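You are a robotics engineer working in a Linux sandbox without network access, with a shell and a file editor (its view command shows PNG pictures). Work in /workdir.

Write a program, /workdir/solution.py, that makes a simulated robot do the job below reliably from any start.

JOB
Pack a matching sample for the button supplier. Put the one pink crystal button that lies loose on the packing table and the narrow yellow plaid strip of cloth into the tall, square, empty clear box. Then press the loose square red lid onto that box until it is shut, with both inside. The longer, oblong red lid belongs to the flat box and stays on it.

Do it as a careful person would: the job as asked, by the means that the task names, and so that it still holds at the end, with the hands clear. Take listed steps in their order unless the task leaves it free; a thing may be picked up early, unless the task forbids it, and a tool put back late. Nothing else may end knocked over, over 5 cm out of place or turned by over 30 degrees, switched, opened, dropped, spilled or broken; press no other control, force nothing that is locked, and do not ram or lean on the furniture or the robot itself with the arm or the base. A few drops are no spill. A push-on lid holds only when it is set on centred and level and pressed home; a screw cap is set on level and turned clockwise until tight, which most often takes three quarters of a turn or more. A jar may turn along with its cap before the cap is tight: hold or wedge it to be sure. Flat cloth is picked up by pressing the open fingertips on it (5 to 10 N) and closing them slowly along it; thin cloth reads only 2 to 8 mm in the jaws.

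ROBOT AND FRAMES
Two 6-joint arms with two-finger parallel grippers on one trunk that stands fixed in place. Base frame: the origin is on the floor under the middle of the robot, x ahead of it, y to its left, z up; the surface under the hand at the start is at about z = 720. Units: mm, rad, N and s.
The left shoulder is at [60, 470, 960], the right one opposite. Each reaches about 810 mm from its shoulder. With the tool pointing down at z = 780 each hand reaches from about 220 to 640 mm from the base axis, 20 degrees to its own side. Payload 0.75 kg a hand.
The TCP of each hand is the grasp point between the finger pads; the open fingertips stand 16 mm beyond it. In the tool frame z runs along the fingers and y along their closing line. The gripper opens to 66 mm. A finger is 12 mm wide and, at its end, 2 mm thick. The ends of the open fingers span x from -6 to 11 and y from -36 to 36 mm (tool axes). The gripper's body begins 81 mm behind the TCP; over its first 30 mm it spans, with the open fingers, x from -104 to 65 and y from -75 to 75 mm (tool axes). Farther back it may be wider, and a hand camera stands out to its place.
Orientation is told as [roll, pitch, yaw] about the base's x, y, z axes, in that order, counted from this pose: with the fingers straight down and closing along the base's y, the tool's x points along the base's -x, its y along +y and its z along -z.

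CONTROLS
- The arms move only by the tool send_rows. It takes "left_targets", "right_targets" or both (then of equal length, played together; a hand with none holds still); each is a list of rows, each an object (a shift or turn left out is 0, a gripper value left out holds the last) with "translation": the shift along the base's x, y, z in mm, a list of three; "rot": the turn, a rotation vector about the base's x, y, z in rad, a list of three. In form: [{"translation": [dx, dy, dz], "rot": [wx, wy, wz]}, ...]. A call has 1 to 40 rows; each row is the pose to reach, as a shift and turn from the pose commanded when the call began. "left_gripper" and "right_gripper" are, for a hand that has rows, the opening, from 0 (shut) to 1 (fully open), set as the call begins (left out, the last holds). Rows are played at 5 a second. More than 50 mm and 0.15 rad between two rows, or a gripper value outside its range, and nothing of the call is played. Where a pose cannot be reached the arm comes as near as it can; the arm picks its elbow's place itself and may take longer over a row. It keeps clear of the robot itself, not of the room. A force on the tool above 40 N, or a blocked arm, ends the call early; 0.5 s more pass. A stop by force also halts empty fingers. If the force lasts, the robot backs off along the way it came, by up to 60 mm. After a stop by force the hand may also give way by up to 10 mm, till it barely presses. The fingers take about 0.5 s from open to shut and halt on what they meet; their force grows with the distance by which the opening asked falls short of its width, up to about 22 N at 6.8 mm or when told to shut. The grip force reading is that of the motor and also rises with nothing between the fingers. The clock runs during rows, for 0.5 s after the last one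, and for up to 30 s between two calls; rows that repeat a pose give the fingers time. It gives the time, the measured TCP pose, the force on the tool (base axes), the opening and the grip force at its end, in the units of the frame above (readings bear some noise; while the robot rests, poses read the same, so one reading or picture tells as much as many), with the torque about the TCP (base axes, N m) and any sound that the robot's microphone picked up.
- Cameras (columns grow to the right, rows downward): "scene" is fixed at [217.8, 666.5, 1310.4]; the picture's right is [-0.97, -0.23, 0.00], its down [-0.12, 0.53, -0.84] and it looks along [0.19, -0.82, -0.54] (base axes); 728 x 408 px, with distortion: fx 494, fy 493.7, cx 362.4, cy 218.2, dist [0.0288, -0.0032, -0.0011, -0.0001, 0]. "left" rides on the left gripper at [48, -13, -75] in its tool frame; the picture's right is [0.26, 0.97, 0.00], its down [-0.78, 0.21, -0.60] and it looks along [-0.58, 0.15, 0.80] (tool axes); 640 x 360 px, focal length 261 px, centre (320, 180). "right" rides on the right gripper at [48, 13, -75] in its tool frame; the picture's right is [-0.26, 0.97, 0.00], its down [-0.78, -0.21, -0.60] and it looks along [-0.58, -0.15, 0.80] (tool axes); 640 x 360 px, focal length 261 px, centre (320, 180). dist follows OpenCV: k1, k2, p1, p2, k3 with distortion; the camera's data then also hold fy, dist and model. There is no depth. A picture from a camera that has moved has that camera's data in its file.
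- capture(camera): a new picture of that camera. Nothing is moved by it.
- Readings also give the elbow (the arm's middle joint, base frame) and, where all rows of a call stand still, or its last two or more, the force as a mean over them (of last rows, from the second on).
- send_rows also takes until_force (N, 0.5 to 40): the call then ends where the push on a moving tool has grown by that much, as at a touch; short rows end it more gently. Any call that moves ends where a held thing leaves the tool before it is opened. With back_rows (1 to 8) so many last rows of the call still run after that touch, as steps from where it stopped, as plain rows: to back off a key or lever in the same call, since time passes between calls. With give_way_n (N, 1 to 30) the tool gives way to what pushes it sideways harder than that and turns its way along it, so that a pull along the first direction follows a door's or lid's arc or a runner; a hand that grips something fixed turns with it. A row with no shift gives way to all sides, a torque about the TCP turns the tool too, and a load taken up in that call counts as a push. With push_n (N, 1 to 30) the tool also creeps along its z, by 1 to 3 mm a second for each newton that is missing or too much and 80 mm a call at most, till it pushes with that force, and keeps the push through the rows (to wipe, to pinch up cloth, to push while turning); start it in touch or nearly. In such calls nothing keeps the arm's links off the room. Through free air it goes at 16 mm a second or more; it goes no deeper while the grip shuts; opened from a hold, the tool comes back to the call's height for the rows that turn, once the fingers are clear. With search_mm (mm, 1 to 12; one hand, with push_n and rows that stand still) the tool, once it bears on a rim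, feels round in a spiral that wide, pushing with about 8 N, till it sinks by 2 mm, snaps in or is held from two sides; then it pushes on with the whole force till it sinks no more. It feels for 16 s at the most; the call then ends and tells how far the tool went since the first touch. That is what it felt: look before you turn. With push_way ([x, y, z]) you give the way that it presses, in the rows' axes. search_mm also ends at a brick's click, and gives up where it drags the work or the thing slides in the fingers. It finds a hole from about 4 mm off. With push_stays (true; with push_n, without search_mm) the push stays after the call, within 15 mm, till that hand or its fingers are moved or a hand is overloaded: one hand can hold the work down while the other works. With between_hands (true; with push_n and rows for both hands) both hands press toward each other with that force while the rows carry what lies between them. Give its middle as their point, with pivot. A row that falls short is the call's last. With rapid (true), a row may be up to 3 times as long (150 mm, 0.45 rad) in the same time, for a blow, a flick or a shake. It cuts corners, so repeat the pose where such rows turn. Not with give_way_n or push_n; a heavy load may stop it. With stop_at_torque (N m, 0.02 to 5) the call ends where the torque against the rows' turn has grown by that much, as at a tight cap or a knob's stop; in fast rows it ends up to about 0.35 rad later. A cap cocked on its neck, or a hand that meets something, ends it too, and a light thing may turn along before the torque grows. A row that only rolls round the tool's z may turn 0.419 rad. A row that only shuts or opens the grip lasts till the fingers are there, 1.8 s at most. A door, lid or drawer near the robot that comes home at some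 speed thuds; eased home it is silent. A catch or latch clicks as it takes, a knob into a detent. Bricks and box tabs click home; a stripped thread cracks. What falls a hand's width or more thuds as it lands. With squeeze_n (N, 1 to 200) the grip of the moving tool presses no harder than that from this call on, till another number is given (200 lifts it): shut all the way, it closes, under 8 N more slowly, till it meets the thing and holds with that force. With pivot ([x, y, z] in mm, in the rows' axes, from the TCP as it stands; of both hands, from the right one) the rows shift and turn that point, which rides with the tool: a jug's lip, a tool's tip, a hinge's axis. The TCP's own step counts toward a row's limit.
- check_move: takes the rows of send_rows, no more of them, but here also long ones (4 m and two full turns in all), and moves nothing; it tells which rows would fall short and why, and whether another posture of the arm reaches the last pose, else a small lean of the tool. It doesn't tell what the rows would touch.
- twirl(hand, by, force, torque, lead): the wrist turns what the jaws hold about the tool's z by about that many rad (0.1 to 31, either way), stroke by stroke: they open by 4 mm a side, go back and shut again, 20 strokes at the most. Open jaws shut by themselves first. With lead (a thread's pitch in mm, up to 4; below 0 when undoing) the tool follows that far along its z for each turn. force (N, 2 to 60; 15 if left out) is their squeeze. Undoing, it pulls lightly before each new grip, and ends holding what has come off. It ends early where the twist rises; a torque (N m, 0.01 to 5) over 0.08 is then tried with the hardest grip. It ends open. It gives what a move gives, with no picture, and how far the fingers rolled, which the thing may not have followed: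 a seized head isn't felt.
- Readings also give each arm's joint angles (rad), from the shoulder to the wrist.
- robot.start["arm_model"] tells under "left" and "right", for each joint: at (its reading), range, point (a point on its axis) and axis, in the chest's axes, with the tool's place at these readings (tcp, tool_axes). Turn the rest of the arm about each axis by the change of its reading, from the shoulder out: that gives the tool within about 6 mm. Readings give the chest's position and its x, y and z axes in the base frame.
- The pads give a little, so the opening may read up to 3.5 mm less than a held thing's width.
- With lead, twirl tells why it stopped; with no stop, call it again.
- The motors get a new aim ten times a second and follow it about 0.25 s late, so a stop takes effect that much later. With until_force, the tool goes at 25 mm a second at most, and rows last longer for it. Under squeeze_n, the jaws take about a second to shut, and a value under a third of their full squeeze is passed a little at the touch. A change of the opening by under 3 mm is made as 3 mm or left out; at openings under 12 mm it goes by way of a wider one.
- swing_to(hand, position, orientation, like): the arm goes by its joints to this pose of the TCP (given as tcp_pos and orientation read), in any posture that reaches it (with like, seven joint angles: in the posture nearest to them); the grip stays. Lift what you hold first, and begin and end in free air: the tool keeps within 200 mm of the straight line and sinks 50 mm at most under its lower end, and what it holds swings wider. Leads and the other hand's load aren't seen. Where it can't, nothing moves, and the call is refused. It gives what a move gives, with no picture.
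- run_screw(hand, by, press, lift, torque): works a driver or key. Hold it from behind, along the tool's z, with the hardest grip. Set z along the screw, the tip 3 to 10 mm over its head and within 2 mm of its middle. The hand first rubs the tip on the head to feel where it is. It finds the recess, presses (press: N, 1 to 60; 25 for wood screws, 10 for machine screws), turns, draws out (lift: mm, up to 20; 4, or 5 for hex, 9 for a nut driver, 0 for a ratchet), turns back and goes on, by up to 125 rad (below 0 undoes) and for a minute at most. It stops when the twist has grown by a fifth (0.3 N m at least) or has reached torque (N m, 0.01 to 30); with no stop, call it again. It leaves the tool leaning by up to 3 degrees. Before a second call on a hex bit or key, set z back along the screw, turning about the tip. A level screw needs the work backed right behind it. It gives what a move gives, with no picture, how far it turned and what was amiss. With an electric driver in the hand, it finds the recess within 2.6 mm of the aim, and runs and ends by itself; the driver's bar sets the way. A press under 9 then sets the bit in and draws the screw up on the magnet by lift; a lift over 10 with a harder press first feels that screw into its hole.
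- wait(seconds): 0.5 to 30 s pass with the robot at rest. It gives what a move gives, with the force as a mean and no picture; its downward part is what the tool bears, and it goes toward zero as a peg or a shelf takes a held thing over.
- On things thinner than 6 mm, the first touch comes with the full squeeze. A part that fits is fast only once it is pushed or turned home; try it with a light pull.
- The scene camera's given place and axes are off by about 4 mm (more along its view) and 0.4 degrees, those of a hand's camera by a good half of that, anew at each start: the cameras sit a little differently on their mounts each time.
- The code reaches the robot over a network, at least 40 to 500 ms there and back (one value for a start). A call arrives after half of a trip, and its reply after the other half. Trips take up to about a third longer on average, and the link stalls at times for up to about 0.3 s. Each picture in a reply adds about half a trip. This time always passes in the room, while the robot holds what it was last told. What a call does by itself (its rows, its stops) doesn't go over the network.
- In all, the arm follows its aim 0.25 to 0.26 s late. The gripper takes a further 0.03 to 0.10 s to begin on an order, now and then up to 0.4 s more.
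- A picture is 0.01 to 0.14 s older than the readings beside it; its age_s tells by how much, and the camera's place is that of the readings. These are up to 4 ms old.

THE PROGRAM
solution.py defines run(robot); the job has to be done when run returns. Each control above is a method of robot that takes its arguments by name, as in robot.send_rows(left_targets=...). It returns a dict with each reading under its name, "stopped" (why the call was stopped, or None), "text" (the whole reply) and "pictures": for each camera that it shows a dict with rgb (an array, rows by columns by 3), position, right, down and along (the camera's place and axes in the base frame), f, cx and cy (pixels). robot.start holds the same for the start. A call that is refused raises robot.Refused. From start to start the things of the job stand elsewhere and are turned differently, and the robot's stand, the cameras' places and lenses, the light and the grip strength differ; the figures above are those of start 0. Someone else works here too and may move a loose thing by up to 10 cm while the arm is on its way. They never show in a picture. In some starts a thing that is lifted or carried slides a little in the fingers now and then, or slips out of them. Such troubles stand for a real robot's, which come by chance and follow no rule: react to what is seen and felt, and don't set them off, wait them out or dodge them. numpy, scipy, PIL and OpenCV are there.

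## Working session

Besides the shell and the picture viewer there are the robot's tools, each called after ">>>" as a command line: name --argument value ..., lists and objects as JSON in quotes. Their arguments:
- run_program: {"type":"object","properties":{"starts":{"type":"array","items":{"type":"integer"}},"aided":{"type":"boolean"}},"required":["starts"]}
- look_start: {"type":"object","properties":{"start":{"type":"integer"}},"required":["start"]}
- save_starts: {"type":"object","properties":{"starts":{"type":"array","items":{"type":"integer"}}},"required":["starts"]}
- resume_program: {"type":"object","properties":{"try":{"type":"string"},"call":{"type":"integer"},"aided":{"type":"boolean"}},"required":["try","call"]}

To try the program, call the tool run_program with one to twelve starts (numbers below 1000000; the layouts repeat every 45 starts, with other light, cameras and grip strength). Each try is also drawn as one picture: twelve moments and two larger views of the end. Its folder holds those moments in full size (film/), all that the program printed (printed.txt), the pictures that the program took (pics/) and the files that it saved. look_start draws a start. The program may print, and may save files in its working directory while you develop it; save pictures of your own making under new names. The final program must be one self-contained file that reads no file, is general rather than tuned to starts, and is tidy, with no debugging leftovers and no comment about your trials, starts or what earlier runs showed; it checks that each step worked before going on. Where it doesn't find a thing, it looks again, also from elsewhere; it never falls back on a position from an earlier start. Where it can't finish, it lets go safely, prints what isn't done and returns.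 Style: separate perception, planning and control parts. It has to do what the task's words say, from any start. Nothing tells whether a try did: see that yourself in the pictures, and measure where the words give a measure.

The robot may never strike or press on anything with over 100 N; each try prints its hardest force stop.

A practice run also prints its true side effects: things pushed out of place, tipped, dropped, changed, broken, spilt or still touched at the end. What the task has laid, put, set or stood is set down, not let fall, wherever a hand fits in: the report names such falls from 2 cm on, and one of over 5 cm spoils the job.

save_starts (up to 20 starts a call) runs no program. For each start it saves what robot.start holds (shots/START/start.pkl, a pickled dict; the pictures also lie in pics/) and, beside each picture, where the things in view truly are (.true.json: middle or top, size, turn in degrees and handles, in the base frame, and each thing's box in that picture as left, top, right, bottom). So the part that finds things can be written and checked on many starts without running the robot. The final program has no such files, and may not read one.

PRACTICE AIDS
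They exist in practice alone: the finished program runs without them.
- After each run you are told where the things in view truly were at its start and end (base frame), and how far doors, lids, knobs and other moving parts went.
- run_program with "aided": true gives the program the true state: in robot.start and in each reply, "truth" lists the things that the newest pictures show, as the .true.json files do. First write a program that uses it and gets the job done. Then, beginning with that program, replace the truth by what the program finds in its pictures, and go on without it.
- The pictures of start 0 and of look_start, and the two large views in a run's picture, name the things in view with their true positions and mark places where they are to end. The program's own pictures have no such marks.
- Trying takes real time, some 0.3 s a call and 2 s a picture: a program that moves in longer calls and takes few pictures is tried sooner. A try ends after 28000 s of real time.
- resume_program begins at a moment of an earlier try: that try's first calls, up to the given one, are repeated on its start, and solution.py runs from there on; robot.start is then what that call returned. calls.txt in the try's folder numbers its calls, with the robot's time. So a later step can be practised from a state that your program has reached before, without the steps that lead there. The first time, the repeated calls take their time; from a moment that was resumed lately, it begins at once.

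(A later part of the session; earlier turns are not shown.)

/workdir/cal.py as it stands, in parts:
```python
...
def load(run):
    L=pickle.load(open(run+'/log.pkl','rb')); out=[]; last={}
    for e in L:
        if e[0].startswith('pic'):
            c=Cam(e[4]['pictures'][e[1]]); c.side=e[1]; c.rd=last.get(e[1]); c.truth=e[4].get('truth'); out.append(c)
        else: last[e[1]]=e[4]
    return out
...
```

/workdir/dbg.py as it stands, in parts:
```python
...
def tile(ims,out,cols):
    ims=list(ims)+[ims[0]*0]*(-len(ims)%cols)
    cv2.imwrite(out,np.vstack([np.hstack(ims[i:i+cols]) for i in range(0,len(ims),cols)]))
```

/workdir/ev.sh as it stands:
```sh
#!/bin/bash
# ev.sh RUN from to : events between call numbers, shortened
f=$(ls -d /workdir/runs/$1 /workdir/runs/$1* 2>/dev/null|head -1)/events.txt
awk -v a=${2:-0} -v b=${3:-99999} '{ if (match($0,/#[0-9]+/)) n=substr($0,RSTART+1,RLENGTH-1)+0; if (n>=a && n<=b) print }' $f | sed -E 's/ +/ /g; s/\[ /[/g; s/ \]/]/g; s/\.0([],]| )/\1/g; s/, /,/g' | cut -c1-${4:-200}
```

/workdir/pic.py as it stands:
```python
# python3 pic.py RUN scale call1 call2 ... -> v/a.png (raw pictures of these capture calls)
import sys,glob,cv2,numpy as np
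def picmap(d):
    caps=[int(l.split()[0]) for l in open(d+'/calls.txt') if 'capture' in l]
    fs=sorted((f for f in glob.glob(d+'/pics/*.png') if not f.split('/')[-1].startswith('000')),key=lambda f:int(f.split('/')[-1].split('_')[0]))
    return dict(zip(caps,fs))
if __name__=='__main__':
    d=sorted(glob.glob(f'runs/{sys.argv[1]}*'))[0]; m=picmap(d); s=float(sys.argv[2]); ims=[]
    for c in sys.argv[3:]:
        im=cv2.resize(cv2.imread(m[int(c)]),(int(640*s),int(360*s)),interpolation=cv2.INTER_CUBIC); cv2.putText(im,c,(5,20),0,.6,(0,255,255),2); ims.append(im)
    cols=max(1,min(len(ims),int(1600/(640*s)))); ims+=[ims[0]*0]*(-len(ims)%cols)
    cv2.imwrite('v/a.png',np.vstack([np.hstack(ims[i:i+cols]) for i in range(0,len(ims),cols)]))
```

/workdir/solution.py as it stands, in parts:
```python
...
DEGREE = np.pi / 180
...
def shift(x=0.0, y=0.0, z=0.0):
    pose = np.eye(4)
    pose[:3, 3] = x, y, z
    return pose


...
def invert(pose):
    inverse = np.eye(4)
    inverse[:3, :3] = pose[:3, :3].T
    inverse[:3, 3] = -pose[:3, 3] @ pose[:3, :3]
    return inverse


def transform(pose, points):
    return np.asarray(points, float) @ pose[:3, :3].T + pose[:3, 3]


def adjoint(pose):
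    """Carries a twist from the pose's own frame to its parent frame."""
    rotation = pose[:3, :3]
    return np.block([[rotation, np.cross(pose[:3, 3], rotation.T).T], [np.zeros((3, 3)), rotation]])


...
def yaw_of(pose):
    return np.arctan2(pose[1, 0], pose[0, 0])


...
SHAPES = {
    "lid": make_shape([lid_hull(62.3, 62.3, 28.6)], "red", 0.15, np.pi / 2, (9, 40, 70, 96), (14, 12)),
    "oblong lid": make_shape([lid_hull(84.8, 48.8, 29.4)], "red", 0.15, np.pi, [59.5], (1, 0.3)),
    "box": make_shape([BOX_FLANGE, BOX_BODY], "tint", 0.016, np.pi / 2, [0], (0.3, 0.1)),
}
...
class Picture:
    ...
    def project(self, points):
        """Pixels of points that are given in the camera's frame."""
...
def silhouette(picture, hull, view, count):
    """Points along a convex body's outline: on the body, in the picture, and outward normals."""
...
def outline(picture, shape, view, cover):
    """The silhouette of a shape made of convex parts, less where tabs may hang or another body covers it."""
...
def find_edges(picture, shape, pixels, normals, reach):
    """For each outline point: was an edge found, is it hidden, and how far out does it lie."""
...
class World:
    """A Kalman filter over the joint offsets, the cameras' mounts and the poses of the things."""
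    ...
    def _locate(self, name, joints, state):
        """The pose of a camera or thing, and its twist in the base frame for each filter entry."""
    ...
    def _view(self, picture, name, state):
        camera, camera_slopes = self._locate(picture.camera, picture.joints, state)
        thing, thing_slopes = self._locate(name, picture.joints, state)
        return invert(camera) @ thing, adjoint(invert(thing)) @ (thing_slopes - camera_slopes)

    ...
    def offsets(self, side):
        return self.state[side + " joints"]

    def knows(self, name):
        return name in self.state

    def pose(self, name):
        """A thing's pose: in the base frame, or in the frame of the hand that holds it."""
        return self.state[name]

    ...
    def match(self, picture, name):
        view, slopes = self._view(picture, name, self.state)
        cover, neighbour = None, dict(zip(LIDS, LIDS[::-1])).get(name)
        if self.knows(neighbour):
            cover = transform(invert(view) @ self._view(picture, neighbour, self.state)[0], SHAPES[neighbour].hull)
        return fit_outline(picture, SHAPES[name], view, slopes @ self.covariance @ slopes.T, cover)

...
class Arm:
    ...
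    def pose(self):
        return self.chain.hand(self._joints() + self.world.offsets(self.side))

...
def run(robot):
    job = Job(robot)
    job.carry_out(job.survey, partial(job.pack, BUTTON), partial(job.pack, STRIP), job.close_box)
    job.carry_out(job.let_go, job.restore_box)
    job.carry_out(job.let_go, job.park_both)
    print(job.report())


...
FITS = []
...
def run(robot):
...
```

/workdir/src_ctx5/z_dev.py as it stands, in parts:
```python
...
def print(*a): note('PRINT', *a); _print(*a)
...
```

View /workdir/runs/032_start21/film.png

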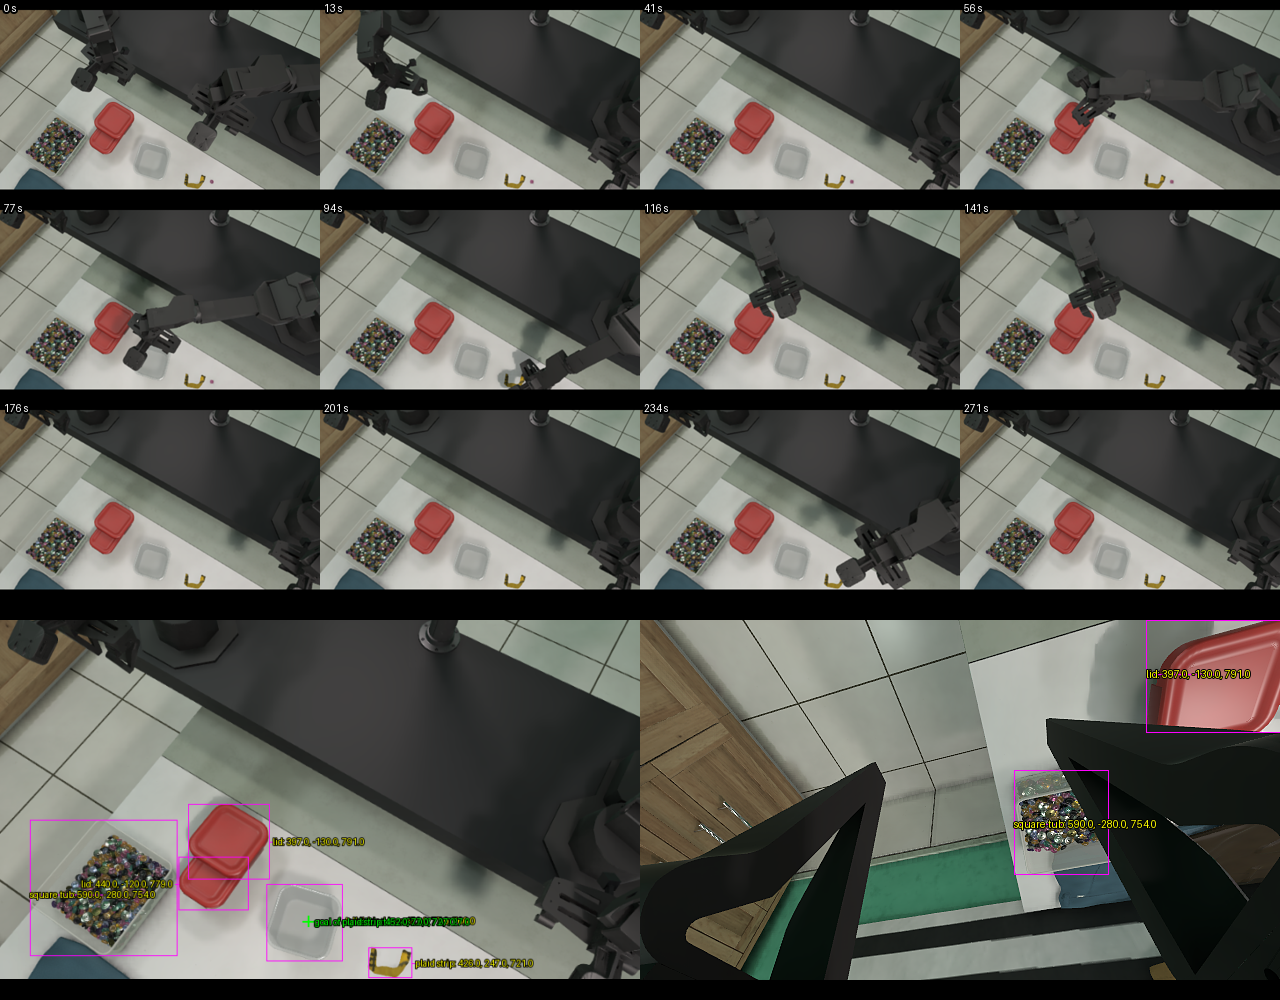

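```bash
cd /workdir; cat rp.py; python3 rp.py 032_start21 6 8 10 12 14 21 2>&1 | tail -20
```

```text
# python3 rp.py RUN call1 call2 ... : replays the run with the solution it was run with (sol.py), draws fits at the given capture calls, and pickles world snapshots
import sys,pickle,os,glob,copy
run_dir=os.path.abspath(sorted(glob.glob(f'runs/{sys.argv[1]}*'))[0]); want=[int(x) for x in sys.argv[2:] if x.isdigit()]
src=[x for x in sys.argv[2:] if x.endswith('.py')]
log=pickle.load(open(run_dir+'/log.pkl','rb'))
exec(open(src[0] if src else run_dir+'/solution.py').read()); exec(open('dbg.py').read())
from pic import picmap
PM=picmap(run_dir)
def fat(rep,i):
    rep=dict(rep); rep['pictures']={k:{**v,'rgb':cv2.imread(PM[i] if i else f'{run_dir}/pics/000_{k}.png')[...,::-1].copy()} for k,v in rep.get('pictures',{}).items()}; return rep
class Done(BaseException): pass
class Fake:
    replay=True
    class Refused(Exception): pass
    def __init__(s): s.i=0; s.start=fat(log[0][2],0)
    def nxt(s,kind):
        s.i+=1
        if s.i>max(want)+1 or s.i>=len(log): raise Done()
        if log[s.i][0]!=kind: print('DIVERGED at',s.i); raise Done()
        s.last=fat(log[s.i][2],s.i); return s.last
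    def send_rows(s,**k): return s.nxt('send')
    def capture(s,**k): return s.nxt('cap')
F=Fake(); ims=[]; _b=World.begin
def begin(w,p):
    _b(w,p)
    if F.i in want:
        rgb=F.last['pictures'][p.camera]['rgb']; im=drawfit(p,rgb,w,[n for n in SHAPES if n!='oblong lid'],zoom=2,half=None)
        im=cv2.resize(im,(1280,720)); cv2.putText(im,str(F.i),(5,30),0,1,(0,255,255),2); ims.append(im)
World.begin=begin
os.makedirs('/tmp/rp',exist_ok=True); os.chdir('/tmp/rp')
try: run(F)
except Done: pass
os.chdir('/workdir')
if ims: tile([cv2.resize(i,(800,450),interpolation=cv2.INTER_AREA) for i in ims] if len(ims)>1 else ims,'v/rp.png',2 if len(ims)>1 else 1)
```

View /workdir/v/rp.png

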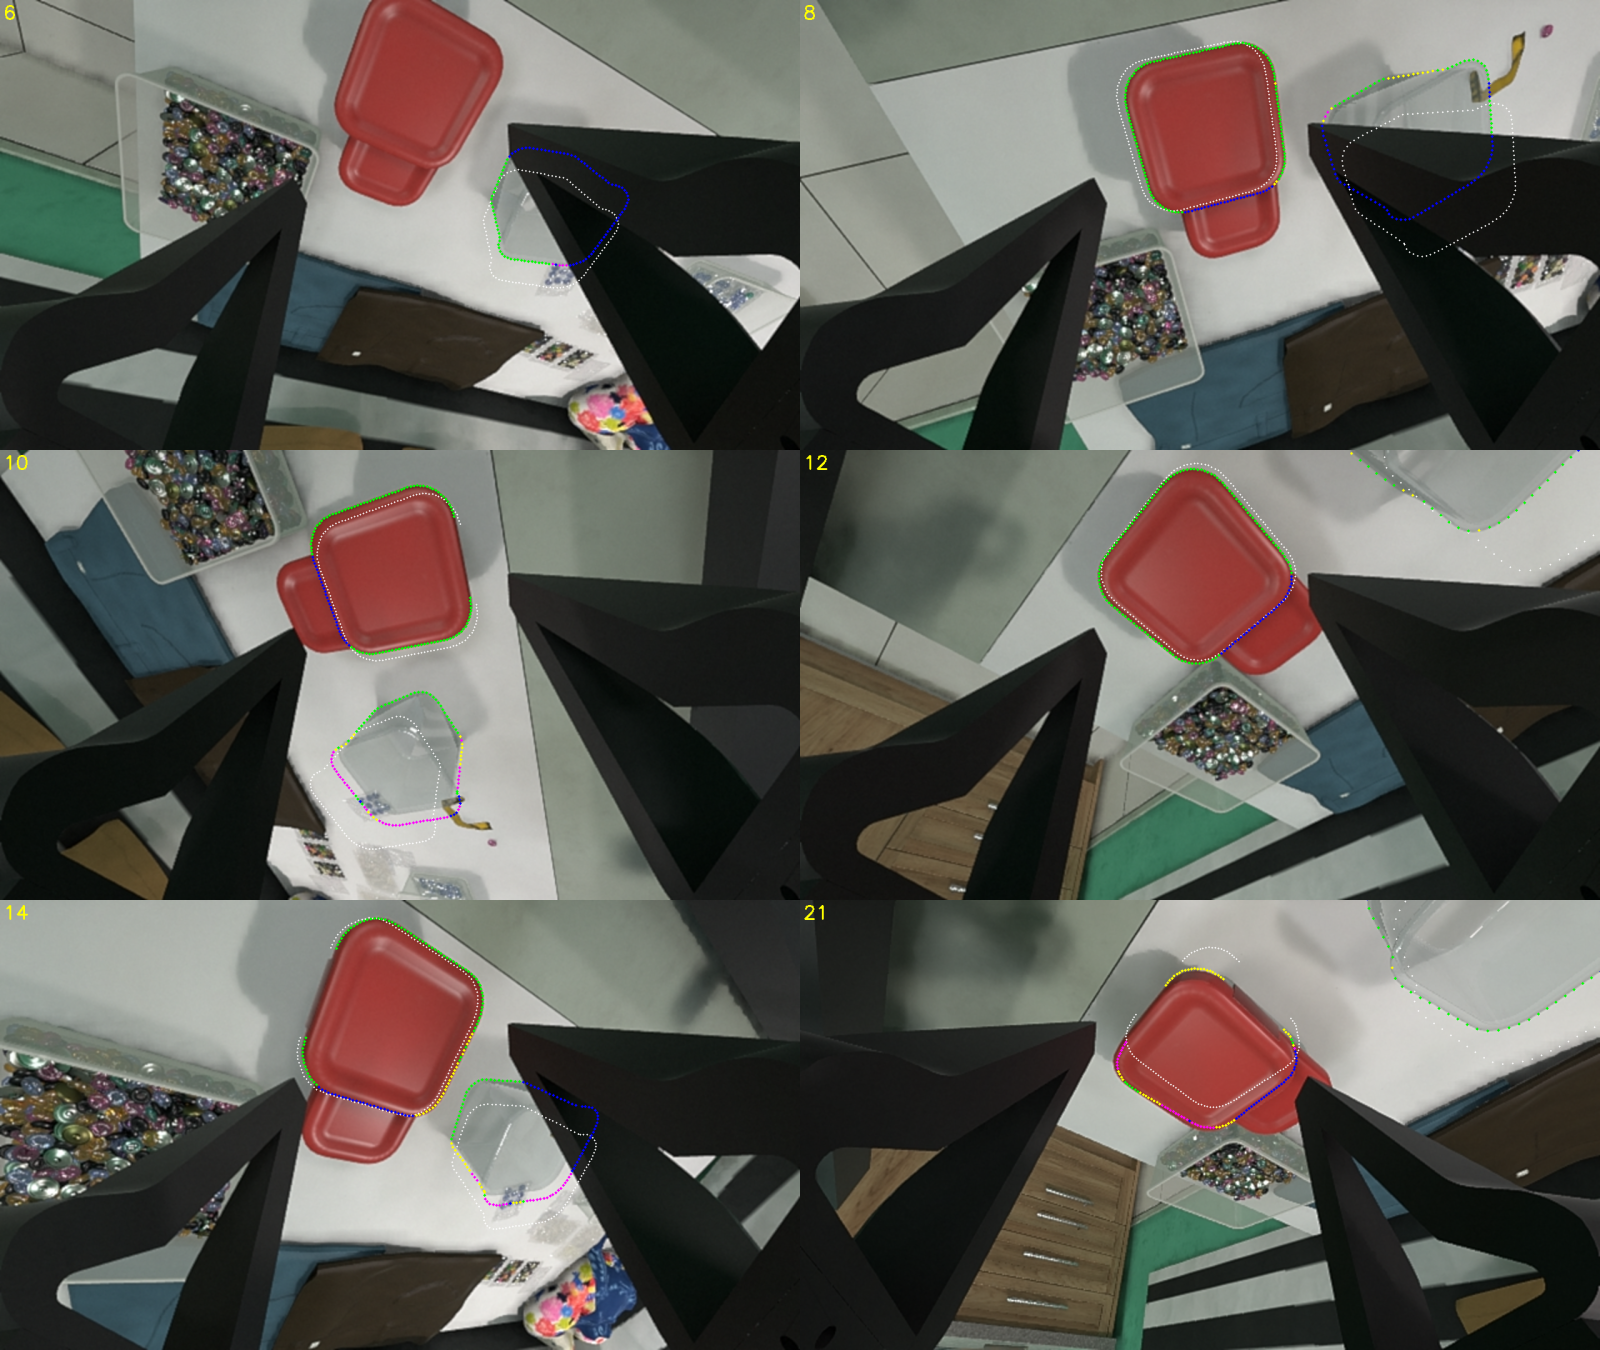

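```bash
cd /workdir; cat sm.sh; ./ev.sh 032_start21 0 22 260 | grep -v " mv "; cat dbg.py; cat > t40.py <<'E'
# replay with given solution, print state after each absorb
import sys,pickle,os,glob
run_dir=os.path.abspath(sorted(glob.glob(f'runs/{sys.argv[1]}*'))[0]); last=int(sys.argv[2])
log=pickle.load(open(run_dir+'/log.pkl','rb'))
exec(open(sys.argv[3] if len(sys.argv)>3 else run_dir+'/solution.py').read())
from pic import picmap
PM=picmap(run_dir)
def fat(rep,i):
    rep=dict(rep); rep['pictures']={k:{**v,'rgb':cv2.imread(PM[i] if i else f'{run_dir}/pics/000_{k}.png')[...,::-1].copy()} for k,v in rep.get('pictures',{}).items()}; return rep
class Done(BaseException): pass
class Fake:
    class Refused(Exception): pass
    def __init__(s): s.i=0; s.start=fat(log[0][2],0)
    def nxt(s,kind):
        s.i+=1
        if s.i>last or s.i>=len(log) or log[s.i][0]!=kind: raise Done()
        s.last=fat(log[s.i][2],s.i); return s.last
    def send_rows(s,**k): return s.nxt('send')
    def capture(s,**k): return s.nxt('cap')
F=Fake(); _t=World.track
def track(w,p,n,**k):
    r=_t(w,p,n,**k)
    if r and p.camera!='scene':
        c,sl=w._locate(p.camera,p.joints,w.state); s=adjoint(shift(*-c[:3,3]))@sl
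        _print(F.i,p.camera,n,FITS[-1],w.pose(n)[:3,3],round(yaw_of(w.pose(n))/DEGREE),'off',w.offsets(p.camera)/DEGREE,'sd',np.sqrt(np.diag(s@w.covariance@s.T))[:3])
    return r
World.track=track
os.makedirs('/tmp/rp',exist_ok=True); os.chdir('/tmp/rp')
try: run(F)
except Done: pass
E
python3 t40.py 032_start21 34
```

```text
#!/bin/bash
# sm.sh RUN from to : short events (no plain moves)
./ev.sh $1 ${2:-0} ${3:-9999} 400 | grep -v "^ mv" | sed -E 's/box\[[^]]*\] y[-0-9]+ t[0-9.]+ T\[[^]]*\] y[-0-9]+ t0 ?//; s/ obl:[-0-9./]+//; s/ t=[0-9.]+//' | cut -c1-${4:-170}
== survey #0 t=0.0
 find box scene True box:0.38/0.38/0 box:0.38/0.38/0 box:0.36/0.36/0 box:0.36/0.36/0 box:0.36/0.36/0 box:0.94/0.94/0 [465.1 78.5 720.]
 sight button scene [400.3 303.5 722.6] [389,302,723]
 sight strip scene [433.9 246.3 721.] [426,247,721]
== calibrate #3 t=4.4 right lid
 see #6 right box:0.91/0.37/1
 find lid right True lid:0.60/0.23/4 obl:0.72/0.53/3 obl:0.71/0.52/3 obl:0.70/0.51/3 lid:1.00/0.85/0 obl:0.78/0.74/6 [377.8 -137.2 765.5]
== confirm_lid #6 t=9.1 right
 see #8 right lid:1.00/1.00/4 obl:0.51/0.51/1 box:0.57/0.26/14 lid[384.2 -133. 764.] y0 t3.3 T[397,-130,791] y-90 t7
 see #10 right lid:1.00/1.00/3 obl:0.17/0.15/10 box:0.42/0.39/14 lid[392.6 -130.6 762.8] y2 t4.4 T[397,-130,791] y-90 t7
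 see #12 right lid:1.00/1.00/2 obl:- box:0.85/0.21/23 lid[393.5 -129.3 762.9] y2 t4.1 T[397,-130,791] y-90 t7
 see #14 right lid:1.00/1.00/1 obl:- box:0.47/0.30/13 lid[395.7 -127.8 762.7] y1 t4.1 T[397,-130,791] y-90 t7
 see #16 right lid:1.00/1.00/0 obl:- box:0.64/0.35/10 lid[395.8 -127.7 762.7] y1 t4.1 T[397,-130,791] y-90 t7
 see #18 right lid:1.00/1.00/1 obl:- box:0.42/0.41/12 lid[396.5 -126.6 762.6] y1 t4 T[397,-130,791] y-90 t7
== calibrate #18 t=36.4 left lid
 see #21 left lid:0.73/0.73/3 obl:1.00/0.63/0 box:1.00/0.27/4
 find lid left True obl:0.51/0.31/7 obl:0.57/0.34/7 obl:0.40/0.22/1 obl:0.42/0.23/1 obl:0.38/0.23/1 lid:0.94/0.92/1 [391.6 -126. 780.8]
== confirm_lid #21 t=44.1 left
def drawfit(p,rgb,W,names,zoom=3,half=70,centre=None):
    im=cv2.resize(np.ascontiguousarray(rgb[...,::-1]),None,fx=zoom,fy=zoom,interpolation=cv2.INTER_CUBIC); cs=[]
    for nm in names:
        if not W.knows(nm): continue
        f=W.match(p,nm); view=f.view if f is not None else W._view(p,nm,W.state)[0]
        if view[2,3]<40: continue
        prior=W._view(p,nm,W.state)[0]
        for q in outline(p,SHAPES[nm],prior,None)[1]:
            if abs(q).max()<2000: cv2.circle(im,tuple(int(v) for v in (q+.5)*zoom),1,(255,255,255),-1)
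        pts,px,n=outline(p,SHAPES[nm],view,None); tol=max(0.9,0.8*p.focal[0]/np.linalg.norm(view[:3,3])); fo,hi,d=find_edges(p,SHAPES[nm],px,n,int(np.ceil(2*max(1,tol/1.5))))
        cs.append(px.mean(0))
        for q,a,b,c in zip(px,fo,hi,d):
            col=(255,0,0) if b else (0,255,0) if a and abs(c)<tol else (0,255,255) if a else (255,0,255)
            if abs(q).max()<2000: cv2.circle(im,tuple(int(v) for v in (q+.5)*zoom),2,col,-1)
    if half is None: return im
    c=np.clip(cs[0] if centre is None else centre,half,np.array(rgb.shape[1::-1])-half).astype(int)
    return im[(c[1]-half)*zoom:(c[1]+half)*zoom,(c[0]-half)*zoom:(c[0]+half)*zoom]
def tile(ims,out,cols):
    ims=list(ims)+[ims[0]*0]*(-len(ims)%cols)
    cv2.imwrite(out,np.vstack([np.hstack(ims[i:i+cols]) for i in range(0,len(ims),cols)]))
6 right lid lid:1.00/0.85/0 [ 387.6 -136.7  787.5] 2 off [ 0. -0. -0.  0. -0.  0.] sd [6.7 6.7 8.9]
6 right oblong lid obl:0.78/0.74/6 [ 400.7 -128.5  780.1] 1 off [-0.   2.   1.1  0.8 -1.  -0.1] sd [5.8 5.9 2.8]
8 right lid lid:1.00/1.00/4 [ 384.2 -133.   764. ] 0 off [ 0.5  2.1  1.4  0.2 -2.1  2. ] sd [5.5 5.7 3.1]
10 right lid lid:1.00/1.00/3 [ 392.6 -130.6  762.8] 2 off [ 0.8  2.5  1.1 -0.4 -3.1  0.8] sd [5.6 4.7 2.2]
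12 right lid lid:1.00/1.00/2 [ 393.5 -129.3  762.9] 2 off [ 0.9  2.6  0.9 -0.5 -3.5  1.1] sd [6.8 5.  2.7]
14 right lid lid:1.00/1.00/1 [ 395.7 -127.8  762.7] 1 off [ 0.7  2.8  0.7 -0.6 -3.8  1.1] sd [4.5 5.5 2.3]
16 right lid lid:1.00/1.00/0 [ 395.8 -127.7  762.7] 1 off [ 0.7  2.8  0.7 -0.6 -3.7  1.1] sd [4.9 5.9 2.3]
18 right lid lid:1.00/1.00/1 [ 396.5 -126.6  762.6] 1 off [ 0.8  2.9  0.5 -0.5 -3.7  1. ] sd [5.5 4.2 2.2]
21 left lid lid:0.94/0.92/1 [ 391.6 -126.   780.8] 3 off [ 0.   0.5  0.4 -0.2  0.6 -0.4] sd [7.9 6.2 9.8]
23 left lid lid:0.96/0.95/0 [ 390.1 -123.2  781.1] 3 off [-0.   0.4  0.2 -0.2  1.4 -0.6] sd [7.9 4.9 8.8]
23 left oblong lid obl:1.00/1.00/3 [ 420.9 -120.3  780.1] 2 off [ 0.9 -0.5  0.1 -0.3  1.4 -1.1] sd [4.5 3.1 3.7]
25 left lid lid:0.97/0.97/3 [ 386.  -134.3  790.4] 1 off [ 1.2 -0.1  0.2 -1.5  0.8 -1.3] sd [3.4 2.8 3. ]
25 left oblong lid obl:1.00/1.00/3 [ 426.1 -124.4  780.1] 0 off [ 1.4 -0.1  0.  -1.9  1.3 -2. ] sd [3.2 2.7 2.7]
25 left box box:0.98/0.56/10 [445.5  73.3 720. ] 15 off [ 1.3 -0.  -0.1 -2.2  1.2 -2.8] sd [2.6 2.5 1.1]
27 left lid lid:0.97/0.97/1 [ 387.4 -133.4  791.6] -1 off [ 1.3 -0.1 -0.1 -2.2  1.2 -2.8] sd [2.6 2.4 1.5]
27 left oblong lid obl:1.00/1.00/1 [ 430.  -124.4  780.3] 0 off [ 1.3 -0.  -0.1 -2.1  1.2 -2.8] sd [2.6 2.3 1.4]
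29 left lid lid:1.00/0.88/0 [ 387.  -133.5  791.5] -1 off [ 1.3 -0.  -0.2 -2.2  1.4 -2.8] sd [2.7 2.5 1.8]
29 left oblong lid obl:1.00/1.00/1 [ 430.3 -124.8  780.1] -1 off [ 1.3 -0.  -0.4 -2.2  1.5 -2.9] sd [2.7 2.4 1.7]
29 left box box:1.00/0.25/1 [445.   72.7 720. ] 15 off [ 1.3  0.2 -0.7 -2.1  1.6 -2.5] sd [2.6 2.1 1.6]
31 left lid lid:0.96/0.96/0 [ 387.2 -134.1  791.8] -1 off [ 1.3  0.2 -0.7 -2.1  1.6 -2.4] sd [2.5 2.1 1.4]
31 left oblong lid obl:1.00/0.76/0 [ 430.3 -125.   779.9] 0 off [ 1.3  0.2 -0.7 -2.1  1.6 -2.4] sd [2.5 2.1 1.3]
33 left lid lid:0.98/0.98/0 [ 387.2 -134.1  791.6] -1 off [ 1.4  0.2 -0.6 -2.2  1.6 -2.4] sd [2.4 2.1 1.4]
33 left oblong lid obl:0.98/0.96/0 [ 430.2 -124.9  779.8] 0 off [ 1.4  0.2 -0.7 -2.2  1.6 -2.3] sd [2.4 2.1 1.3]
33 left box box:0.99/0.67/0 [444.7  72.7 720.1] 15 off [ 1.4  0.3 -0.7 -2.2  1.6 -2.4] sd [2.4 2.  0.9]
```

```bash
cd /workdir; cat runs/03[12]_*/events.txt | grep "see #" | grep -o "obl:[0-9.]*/[0-9.]*/[0-9]*" | python3 -c "
import sys,numpy as np
a=np.array([[float(x) for x in l.strip()[4:].split('/')] for l in sys.stdin]); a=a[a[:,1]>0.25]
print(len(a)); print(np.histogram(a[:,0],[0,.3,.5,.6,.7,.75,.8,.85,.9,.95,1.01]))"
for r in 12 22 23 24 25; do echo == $r; ./ev.sh 032_start$r 0 24 200 | grep -E "see|find" | cut -c1-200 | head -10; done
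```

```text
413
(array([  0,   7,   9,  14,  13,  17,  27,  16,  26, 284]), array([0.  , 0.3 , 0.5 , 0.6 , 0.7 , 0.75, 0.8 , 0.85, 0.9 , 0.95, 1.01]))
== 12
 find box scene True box:0.88/0.76/0 box:0.87/0.75/0 box:0.39/0.29/1 box:0.38/0.28/0 box:0.39/0.29/0 box:0.87/0.75/0 [476.9 65.6 720.]
 see #6 right box:1.00/0.25/0
 find lid right True lid:0.42/0.29/0 obl:0.75/0.54/0 obl:0.74/0.54/0 obl:0.75/0.55/1 lid:1.00/0.99/0 obl:0.76/0.73/1 [447.1 -121.5 790.8]
 see #8 right lid:1.00/1.00/1 obl:0.85/0.85/0 box:1.00/0.62/2 box[476.8 68.5 720.] y38 t0 T[476,68,766] y127 t0 lid[448.6 -131.5 789.8] y0 t5.9 T[447,-130,791] y-90 t7
 see #10 right lid:1.00/1.00/1 obl:0.98/0.98/1 box:0.98/0.92/1 box[476.8 68.4 720.] y38 t0 T[476,68,766] y127 t0 lid[448.7 -131.1 789.7] y0 t6.5 T[447,-130,791] y-90 t7
 see #12 right lid:1.00/1.00/0 obl:0.64/0.43/0 box:1.00/0.17/0 lid[449. -131.3 789.7] y0 t6.7 T[447,-130,791] y-90 t7
 see #14 right lid:1.00/1.00/0 obl:0.80/0.80/0 box:0.98/0.49/0 box[476.7 68.1 720.] y38 t0 T[476,68,766] y127 t0 lid[448.7 -131.4 789.9] y0 t6.8 T[447,-130,791] y-90 t7
 see #16 right lid:1.00/1.00/0 obl:0.68/0.68/1 box:0.99/0.75/0 box[476.5 67.5 720.] y38 t0 T[476,68,766] y127 t0 lid[448.6 -131.9 789.9] y0 t6.8 T[447,-130,791] y-90 t7
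 see #18 right lid:1.00/1.00/1 obl:1.00/1.00/1 box:0.98/0.79/1 box[476.4 67.6 720.] y38 t0 T[476,68,766] y127 t0 lid[448.6 -131.7 790.] y0 t6.7 T[447,-130,791] y-90 t7
 see #21 left lid:1.00/1.00/0 obl:0.78/0.69/1 box:1.00/0.51/0 box[477.6 66.7 720.] y38 t0 T[476,68,766] y127 t0 lid[449.4 -132.6 789.9] y0 t6.7 T[447,-130,791] y-90 t7
== 22
 find box scene True box:0.99/0.99/1 box:0.78/0.49/0 box:0.80/0.50/0 box:0.80/0.50/0 box:1.00/1.00/0 [502.7 94.1 720.]
 see #6 right box:0.97/0.97/2 box[505.3 97. 720.] y12 t0 T[509,98,766] y-168 t0
 find lid right True lid:0.64/0.41/0 obl:0.67/0.47/0 obl:0.67/0.47/0 obl:0.67/0.47/0 lid:1.00/1.00/0 obl:1.00/1.00/1 [394.1 -81.5 792.4]
 see #8 right lid:1.00/1.00/2 obl:1.00/1.00/0 box:0.96/0.24/0 lid[396.2 -79.8 792.3] y0 t7.5 T[397,-80,791] y-90 t7
 see #10 right lid:1.00/1.00/1 obl:1.00/0.91/1 box:0.96/0.81/0 box[509.1 101.5 720.] y12 t0 T[509,98,766] y-168 t0 lid[396.7 -78. 791.2] y-0 t7.7 T[397,-80,791] y-90 t7
 see #12 right lid:1.00/1.00/6 obl:1.00/0.62/0 box:1.00/0.38/0 box[510. 102.7 720.] y12 t0 T[509,98,766] y-168 t0 lid[397.4 -76.6 790.8] y0 t6.8 T[397,-80,791] y-90 t7
 see #14 right lid:0.98/0.98/5 obl:1.00/0.70/0 box:0.98/0.98/0 box[511.8 104. 720.] y12 t0 T[509,98,766] y-168 t0 lid[399.5 -75.6 790.4] y0 t7 T[397,-80,791] y-90 t7
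 see #16 right lid:1.00/1.00/1 obl:1.00/1.00/3 box:0.95/0.38/0 box[511.7 103.8 720.] y12 t0 T[509,98,766] y-168 t0 lid[399.5 -75.9 790.3] y0 t7 T[397,-80,791] y-90 t7
 see #18 right lid:0.98/0.98/1 obl:1.00/1.00/2 box:0.99/0.99/0 box[512.3 104.6 720.] y12 t0 T[509,98,766] y-168 t0 lid[400. -75. 790.4] y0 t7 T[397,-80,791] y-90 t7
 see #21 left lid:0.91/0.91/1 obl:0.98/0.75/1 box:0.95/0.84/3 box[513.6 102.8 720.] y12 t0 T[509,98,766] y-168 t0 lid[401. -76.7 790.4] y0 t6.8 T[397,-80,791] y-90 t7
== 23
 find box scene True box:0.93/0.93/1 box:0.93/0.93/0 [429.1 2.2 720.]
 see #6 right box:0.92/0.33/1
 find lid right True obl:0.46/0.25/2 obl:0.45/0.25/0 obl:0.46/0.25/0 lid:1.00/1.00/0 lid:1.00/1.00/0 obl:0.77/0.73/6 [439.5 -179.2 765.1]
 see #8 right lid:1.00/1.00/1 obl:0.09/0.09/1 box:0.45/0.23/6 lid[435.6 -179.9 761.5] y1 t3.2 T[447,-180,791] y-90 t7
 see #10 right lid:1.00/1.00/1 obl:0.20/0.20/1 box:0.34/0.32/12 lid[437.3 -178.8 762.1] y1 t1.9 T[447,-180,791] y-90 t7
 see #12 right lid:1.00/0.94/1 obl:- box:- lid[437.6 -178.7 761.1] y1 t3.6 T[447,-180,791] y-90 t7
 see #14 right lid:1.00/1.00/0 obl:0.07/0.06/2 box:0.41/0.28/4 lid[437.6 -178.4 761.4] y1 t3.3 T[447,-180,791] y-90 t7
 see #16 right lid:1.00/1.00/0 obl:- box:0.43/0.36/9 lid[437.8 -178.2 761.3] y1 t3.6 T[447,-180,791] y-90 t7
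 see #18 right lid:1.00/1.00/0 obl:- box:0.71/0.33/16 lid[437.8 -177.9 761.5] y1 t3.5 T[447,-180,791] y-90 t7
 see #21 left lid:0.93/0.79/4 obl:- box:0.53/0.16/6 lid[436.8 -176.7 761.8] y2 t3.3 T[447,-180,791] y-90 t7
== 24
 find box scene True box:0.93/0.93/0 box:0.93/0.93/0 [494.6 94.3 720.]
 see #6 right box:0.97/0.54/4 box[494.1 98.2 720.] y15 t0 T[490,94,766] y-76 t0
 find lid right True obl:0.23/0.18/3 obl:0.51/0.27/2 obl:0.47/0.26/0 obl:0.47/0.26/0 lid:1.00/1.00/0 obl:1.00/1.00/4 [403.1 -131.5 788.4]
 see #8 right lid:1.00/1.00/1 obl:1.00/1.00/1 box:0.83/0.23/0 lid[401.2 -131.4 789.2] y1 t9.9 T[397,-130,791] y-90 t7
 see #10 right lid:1.00/1.00/3 obl:1.00/0.78/0 box:0.96/0.96/1 box[491.1 94.2 720.] y15 t0 T[490,94,766] y-76 t0 lid[396.8 -131.3 791.] y-0 t8.4 T[397,-130,791] y-90 t7
 see #12 right lid:1.00/1.00/2 obl:1.00/0.75/1 box:1.00/0.26/0 box[491.7 95.3 720.] y15 t0 T[490,94,766] y-76 t0 lid[396.4 -129.6 790.4] y-0 t7.6 T[397,-130,791] y-90 t7
 see #14 right lid:1.00/1.00/1 obl:1.00/0.68/0 box:1.00/0.90/0 box[492. 95.6 720.] y14 t0 T[490,94,766] y-76 t0 lid[395.8 -129. 790.4] y-1 t7.5 T[397,-130,791] y-90 t7
 see #16 right lid:1.00/1.00/1 obl:1.00/1.00/1 box:0.92/0.32/0 box[492. 95.3 720.] y14 t0 T[490,94,766] y-76 t0 lid[395.6 -129.2 790.4] y-1 t7.6 T[397,-130,791] y-90 t7
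 see #18 right lid:1.00/1.00/1 obl:1.00/1.00/1 box:0.97/0.97/0 box[491.6 94.9 720.] y14 t0 T[490,94,766] y-76 t0 lid[395.2 -129.6 790.7] y-1 t7.3 T[397,-130,791] y-90 t7
 see #21 left lid:0.97/0.97/2 obl:0.97/0.62/1 box:1.00/0.28/2 box[491.5 94.9 720.] y14 t0 T[490,94,766] y-76 t0 lid[395.2 -130.2 790.7] y-1 t7.2 T[397,-130,791] y-90 t7
== 25
 find box scene True box:0.94/0.94/0 box:0.31/0.29/0 box:0.31/0.28/0 box:0.32/0.29/0 box:0.94/0.94/0 [488. 99.5 720.]
 see #6 right box:0.99/0.68/1 box[489.8 99.6 720.] y39 t0 T[494,102,766] y-52 t0
 find lid right True lid:0.70/0.44/0 obl:0.72/0.51/0 obl:0.73/0.52/0 obl:0.73/0.52/0 lid:1.00/1.00/0 obl:1.00/1.00/1 [391.3 -133.5 792.8]
 see #8 right lid:1.00/1.00/2 obl:1.00/1.00/0 box:0.90/0.23/1 lid[394.4 -130.8 791.8] y-0 t7 T[397,-130,791] y-90 t7
 see #10 right lid:1.00/1.00/1 obl:1.00/1.00/0 box:1.00/1.00/0 box[494.6 103.7 720.] y38 t0 T[494,102,766] y-52 t0 lid[395.4 -129.6 791.1] y-0 t7.2 T[397,-130,791] y-90 t7
 see #12 right lid:1.00/1.00/1 obl:1.00/0.58/0 box:0.96/0.21/1 lid[395.7 -129.8 791.1] y-0 t6.9 T[397,-130,791] y-90 t7
 see #14 right lid:1.00/1.00/1 obl:1.00/0.84/0 box:1.00/0.85/0 box[494.5 103.3 720.] y39 t0 T[494,102,766] y-52 t0 lid[396.4 -130. 791.] y-0 t6.8 T[397,-130,791] y-90 t7
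 see #16 right lid:1.00/1.00/1 obl:1.00/1.00/1 box:0.94/0.39/0 box[494.5 103.1 720.] y39 t0 T[494,102,766] y-52 t0 lid[396.5 -130.2 791.] y-0 t6.9 T[397,-130,791] y-90 t7
 see #18 right lid:1.00/1.00/0 obl:1.00/1.00/1 box:0.97/0.97/0 box[494.3 103.4 720.] y39 t0 T[494,102,766] y-52 t0 lid[396.5 -130.1 791.2] y0 t6.7 T[397,-130,791] y-90 t7
 see #21 left lid:1.00/1.00/4 obl:0.98/0.80/1 box:1.00/0.18/0 lid[395.4 -128.3 791.2] y0 t6.7 T[397,-130,791] y-90 t7
```

```bash
cd /workdir; ./sm.sh 032_start23 24 200 200 | grep -v "^ grip" | cut -c1-190 | tail -75
```

```text
 see #44 left lid:- box:0.98/0.98/0 
 see #46 left lid:- box:1.00/1.00/1 
 see #48 left lid:- box:0.94/0.94/20 
 see #50 left lid:- box:-
 sight button left [389.5 221.4 722.6] [398,230,723]
 see #52 left lid:- box:0.89/0.29/2 
 sight strip left [462.9 183.8 721.] [476,197,721]
== pack #52 button
 see #54 left lid:- box:0.90/0.25/1
 sight button left [393.2 219.8 722.6] [398,230,723]
== pick #54 button
== position_box #54 left
== slide_box #54
 see #57 right lid:0.86/0.26/2 box:0.31/0.30/3
 find box right False box:1.00/1.00/31 box:0.38/0.36/0 box:0.37/0.35/0 box:0.37/0.35/0 
 see #59 right lid:1.00/0.23/0 box:0.44/0.43/2
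 find box right False box:0.93/0.93/20 
 see #62 left lid:- box:0.94/0.94/1 
 see #65 right lid:- box:-
 see #67 right box:- lid:-
 find box right True box:1.00/1.00/25 box:1.00/1.00/19 [487.8 20.1 719.8]
PRINT Trying again: the box is no longer where it was.
== recover #67
== pack #67 button
 see #70 left lid:- box:0.74/0.36/28
 sight button left [388.5 221.7 722.6] [398,230,723]
== pick #70 button
== position_box #70 left
== slide_box #70
 see #72 left lid:- box:0.97/0.91/24 
PRINT Trying again: the box is no longer where it was.
== recover #72
== pack #72 button
 see #74 left lid:- box:0.91/0.50/4 
 sight button left [394.2 226.7 722.6] [398,230,723]
== pick #74 button
== position_box #74 left
== slide_box #74
 see #76 left lid:- box:1.00/1.00/8 
 see #78 left lid:- box:1.00/0.36/1
 see #89 left box:1.00/0.36/1 lid:0.51/0.51/16 
 see #92 left lid:- box:-
== deposit #104
 see #106 right lid:- box:0.84/0.83/3 
 see #108 right lid:- box:0.91/0.91/1 
 see #116 right lid:- box:0.97/0.97/1 
 see #119 left lid:0.67/0.58/17 box:0.94/0.92/3 
 sight button left [349.6 8.4 722.6] [361,13,727]
== pack #119 strip
 see #121 left lid:- box:0.95/0.18/2
 sight strip left [460. 189.6 721.] [476,197,721]
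== pick #121 strip
== position_box #121 left
 see #124 left lid:- box:-
== deposit #138
 see #140 right lid:- box:0.95/0.92/1 
 see #142 right lid:- box:0.99/0.99/0 
 see #150 right lid:- box:0.97/0.97/0 
 see #153 left lid:0.67/0.59/7 box:0.91/0.91/12 lid[439.5 -185.7 779.3] y0 t1.8 T[447,-180,791] y-90 t7
 sight strip left [339.1 20.8 721.] [347,22,731]
== close_box #153
 see #156 right lid:0.81/0.81/8 box:0.91/0.53/1 lid[438.7 -185.4 779.6] y-0 t1.7 T[447,-180,791] y-90 t7
== pick_lid #156
== position_box #156 right
== recover #156
== restore_box #156
 see #159 left lid:0.58/0.58/0 box:0.81/0.81/0 lid[438.8 -185.5 779.9] y-0 t1.7 T[447,-180,791] y-90 t7
== slide_box #159
 see #162 right lid:- box:0.39/0.39/8
 find box right True box:0.86/0.86/2 box:0.84/0.84/2 box:0.30/0.22/1 box:0.31/0.24/0 box:0.31/0.23/0 box:0.84/0.84/2 [348. 6.4 719.8]
 see #164 right lid:- box:0.98/0.61/8 
 see #175 right lid:- box:0.99/0.99/4 
== recover #175
PRINT Not done: the lid is not shut; the lid cannot be grasped where it lies.
cpu 17.062450552999998
```

```bash
cd /workdir; cat > t41.py <<'E'
# t41.py run:call ... : draws the oblong lid's last fit in that picture
import sys,pickle,os,glob
from pic import picmap
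ims=[]
for arg in sys.argv[1:]:
    rn,last=arg.split(':'); last=int(last)
    run_dir=os.path.abspath(sorted(glob.glob(f'/workdir/runs/{rn}*'))[0])
    log=pickle.load(open(run_dir+'/log.pkl','rb'))
    exec(open(run_dir+'/solution.py').read()); exec(open('/workdir/dbg.py').read())
    PM=picmap(run_dir)
    def fat(rep,i):
        rep=dict(rep); rep['pictures']={k:{**v,'rgb':cv2.imread(PM[i] if i else f'{run_dir}/pics/000_{k}.png')[...,::-1].copy()} for k,v in rep.get('pictures',{}).items()}; return rep
    class Done(BaseException): pass
    class Fake:
        class Refused(Exception): pass
        def __init__(s): s.i=0; s.start=fat(log[0][2],0)
        def nxt(s,kind):
            s.i+=1
            if s.i>last or s.i>=len(log) or log[s.i][0]!=kind: raise Done()
            s.last=fat(log[s.i][2],s.i); return s.last
        def send_rows(s,**k): return s.nxt('send')
        def capture(s,**k): return s.nxt('cap')
    F=Fake(); _t=World.track; got=[]
    def track(w,p,n,**k):
        if F.i==last and n=='oblong lid' and w.knows(n):
            f=w.match(p,n); rgb=F.last['pictures'][p.camera]['rgb']; z=5
            im=cv2.resize(np.ascontiguousarray(rgb[...,::-1]),None,fx=z,fy=z,interpolation=cv2.INTER_CUBIC)
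            prior=w._view(p,n,w.state)[0]; view=f.view if f else prior
            cover=transform(invert(prior)@w._view(p,'lid',w.state)[0],SHAPES['lid'].hull)
            for q in silhouette(p,SHAPES[n].hull,prior,160)[1]: cv2.circle(im,tuple(int(v) for v in (q+.5)*z),1,(255,255,255),-1)
            pts,px,nn=outline(p,SHAPES[n],view,cover); fo,hi,d=find_edges(p,SHAPES[n],px,nn,2)
            for q,a,b,c in zip(px,fo,hi,d): cv2.circle(im,tuple(int(v) for v in (q+.5)*z),3,(255,0,0) if b else (0,255,0) if a and abs(c)<.9 else (0,255,255) if a else (255,0,255),-1)
            c=np.clip(p.project(view[:3,3]),75,[565,285]).astype(int); got.append(im[(c[1]-75)*z:(c[1]+75)*z,(c[0]-75)*z:(c[0]+75)*z])
        return _t(w,p,n,**k)
    World.track=track
    os.makedirs('/tmp/rp',exist_ok=True); os.chdir('/tmp/rp')
    try: run(F)
    except Done: pass
    os.chdir('/workdir'); ims.append(cv2.resize(got[-1],(600,600)))
tile(ims,'v/rp.png',2)
E
python3 t41.py 032_start21:6 032_start23:6 032_start12:6 032_start12:16
```

```text
(no output)
```

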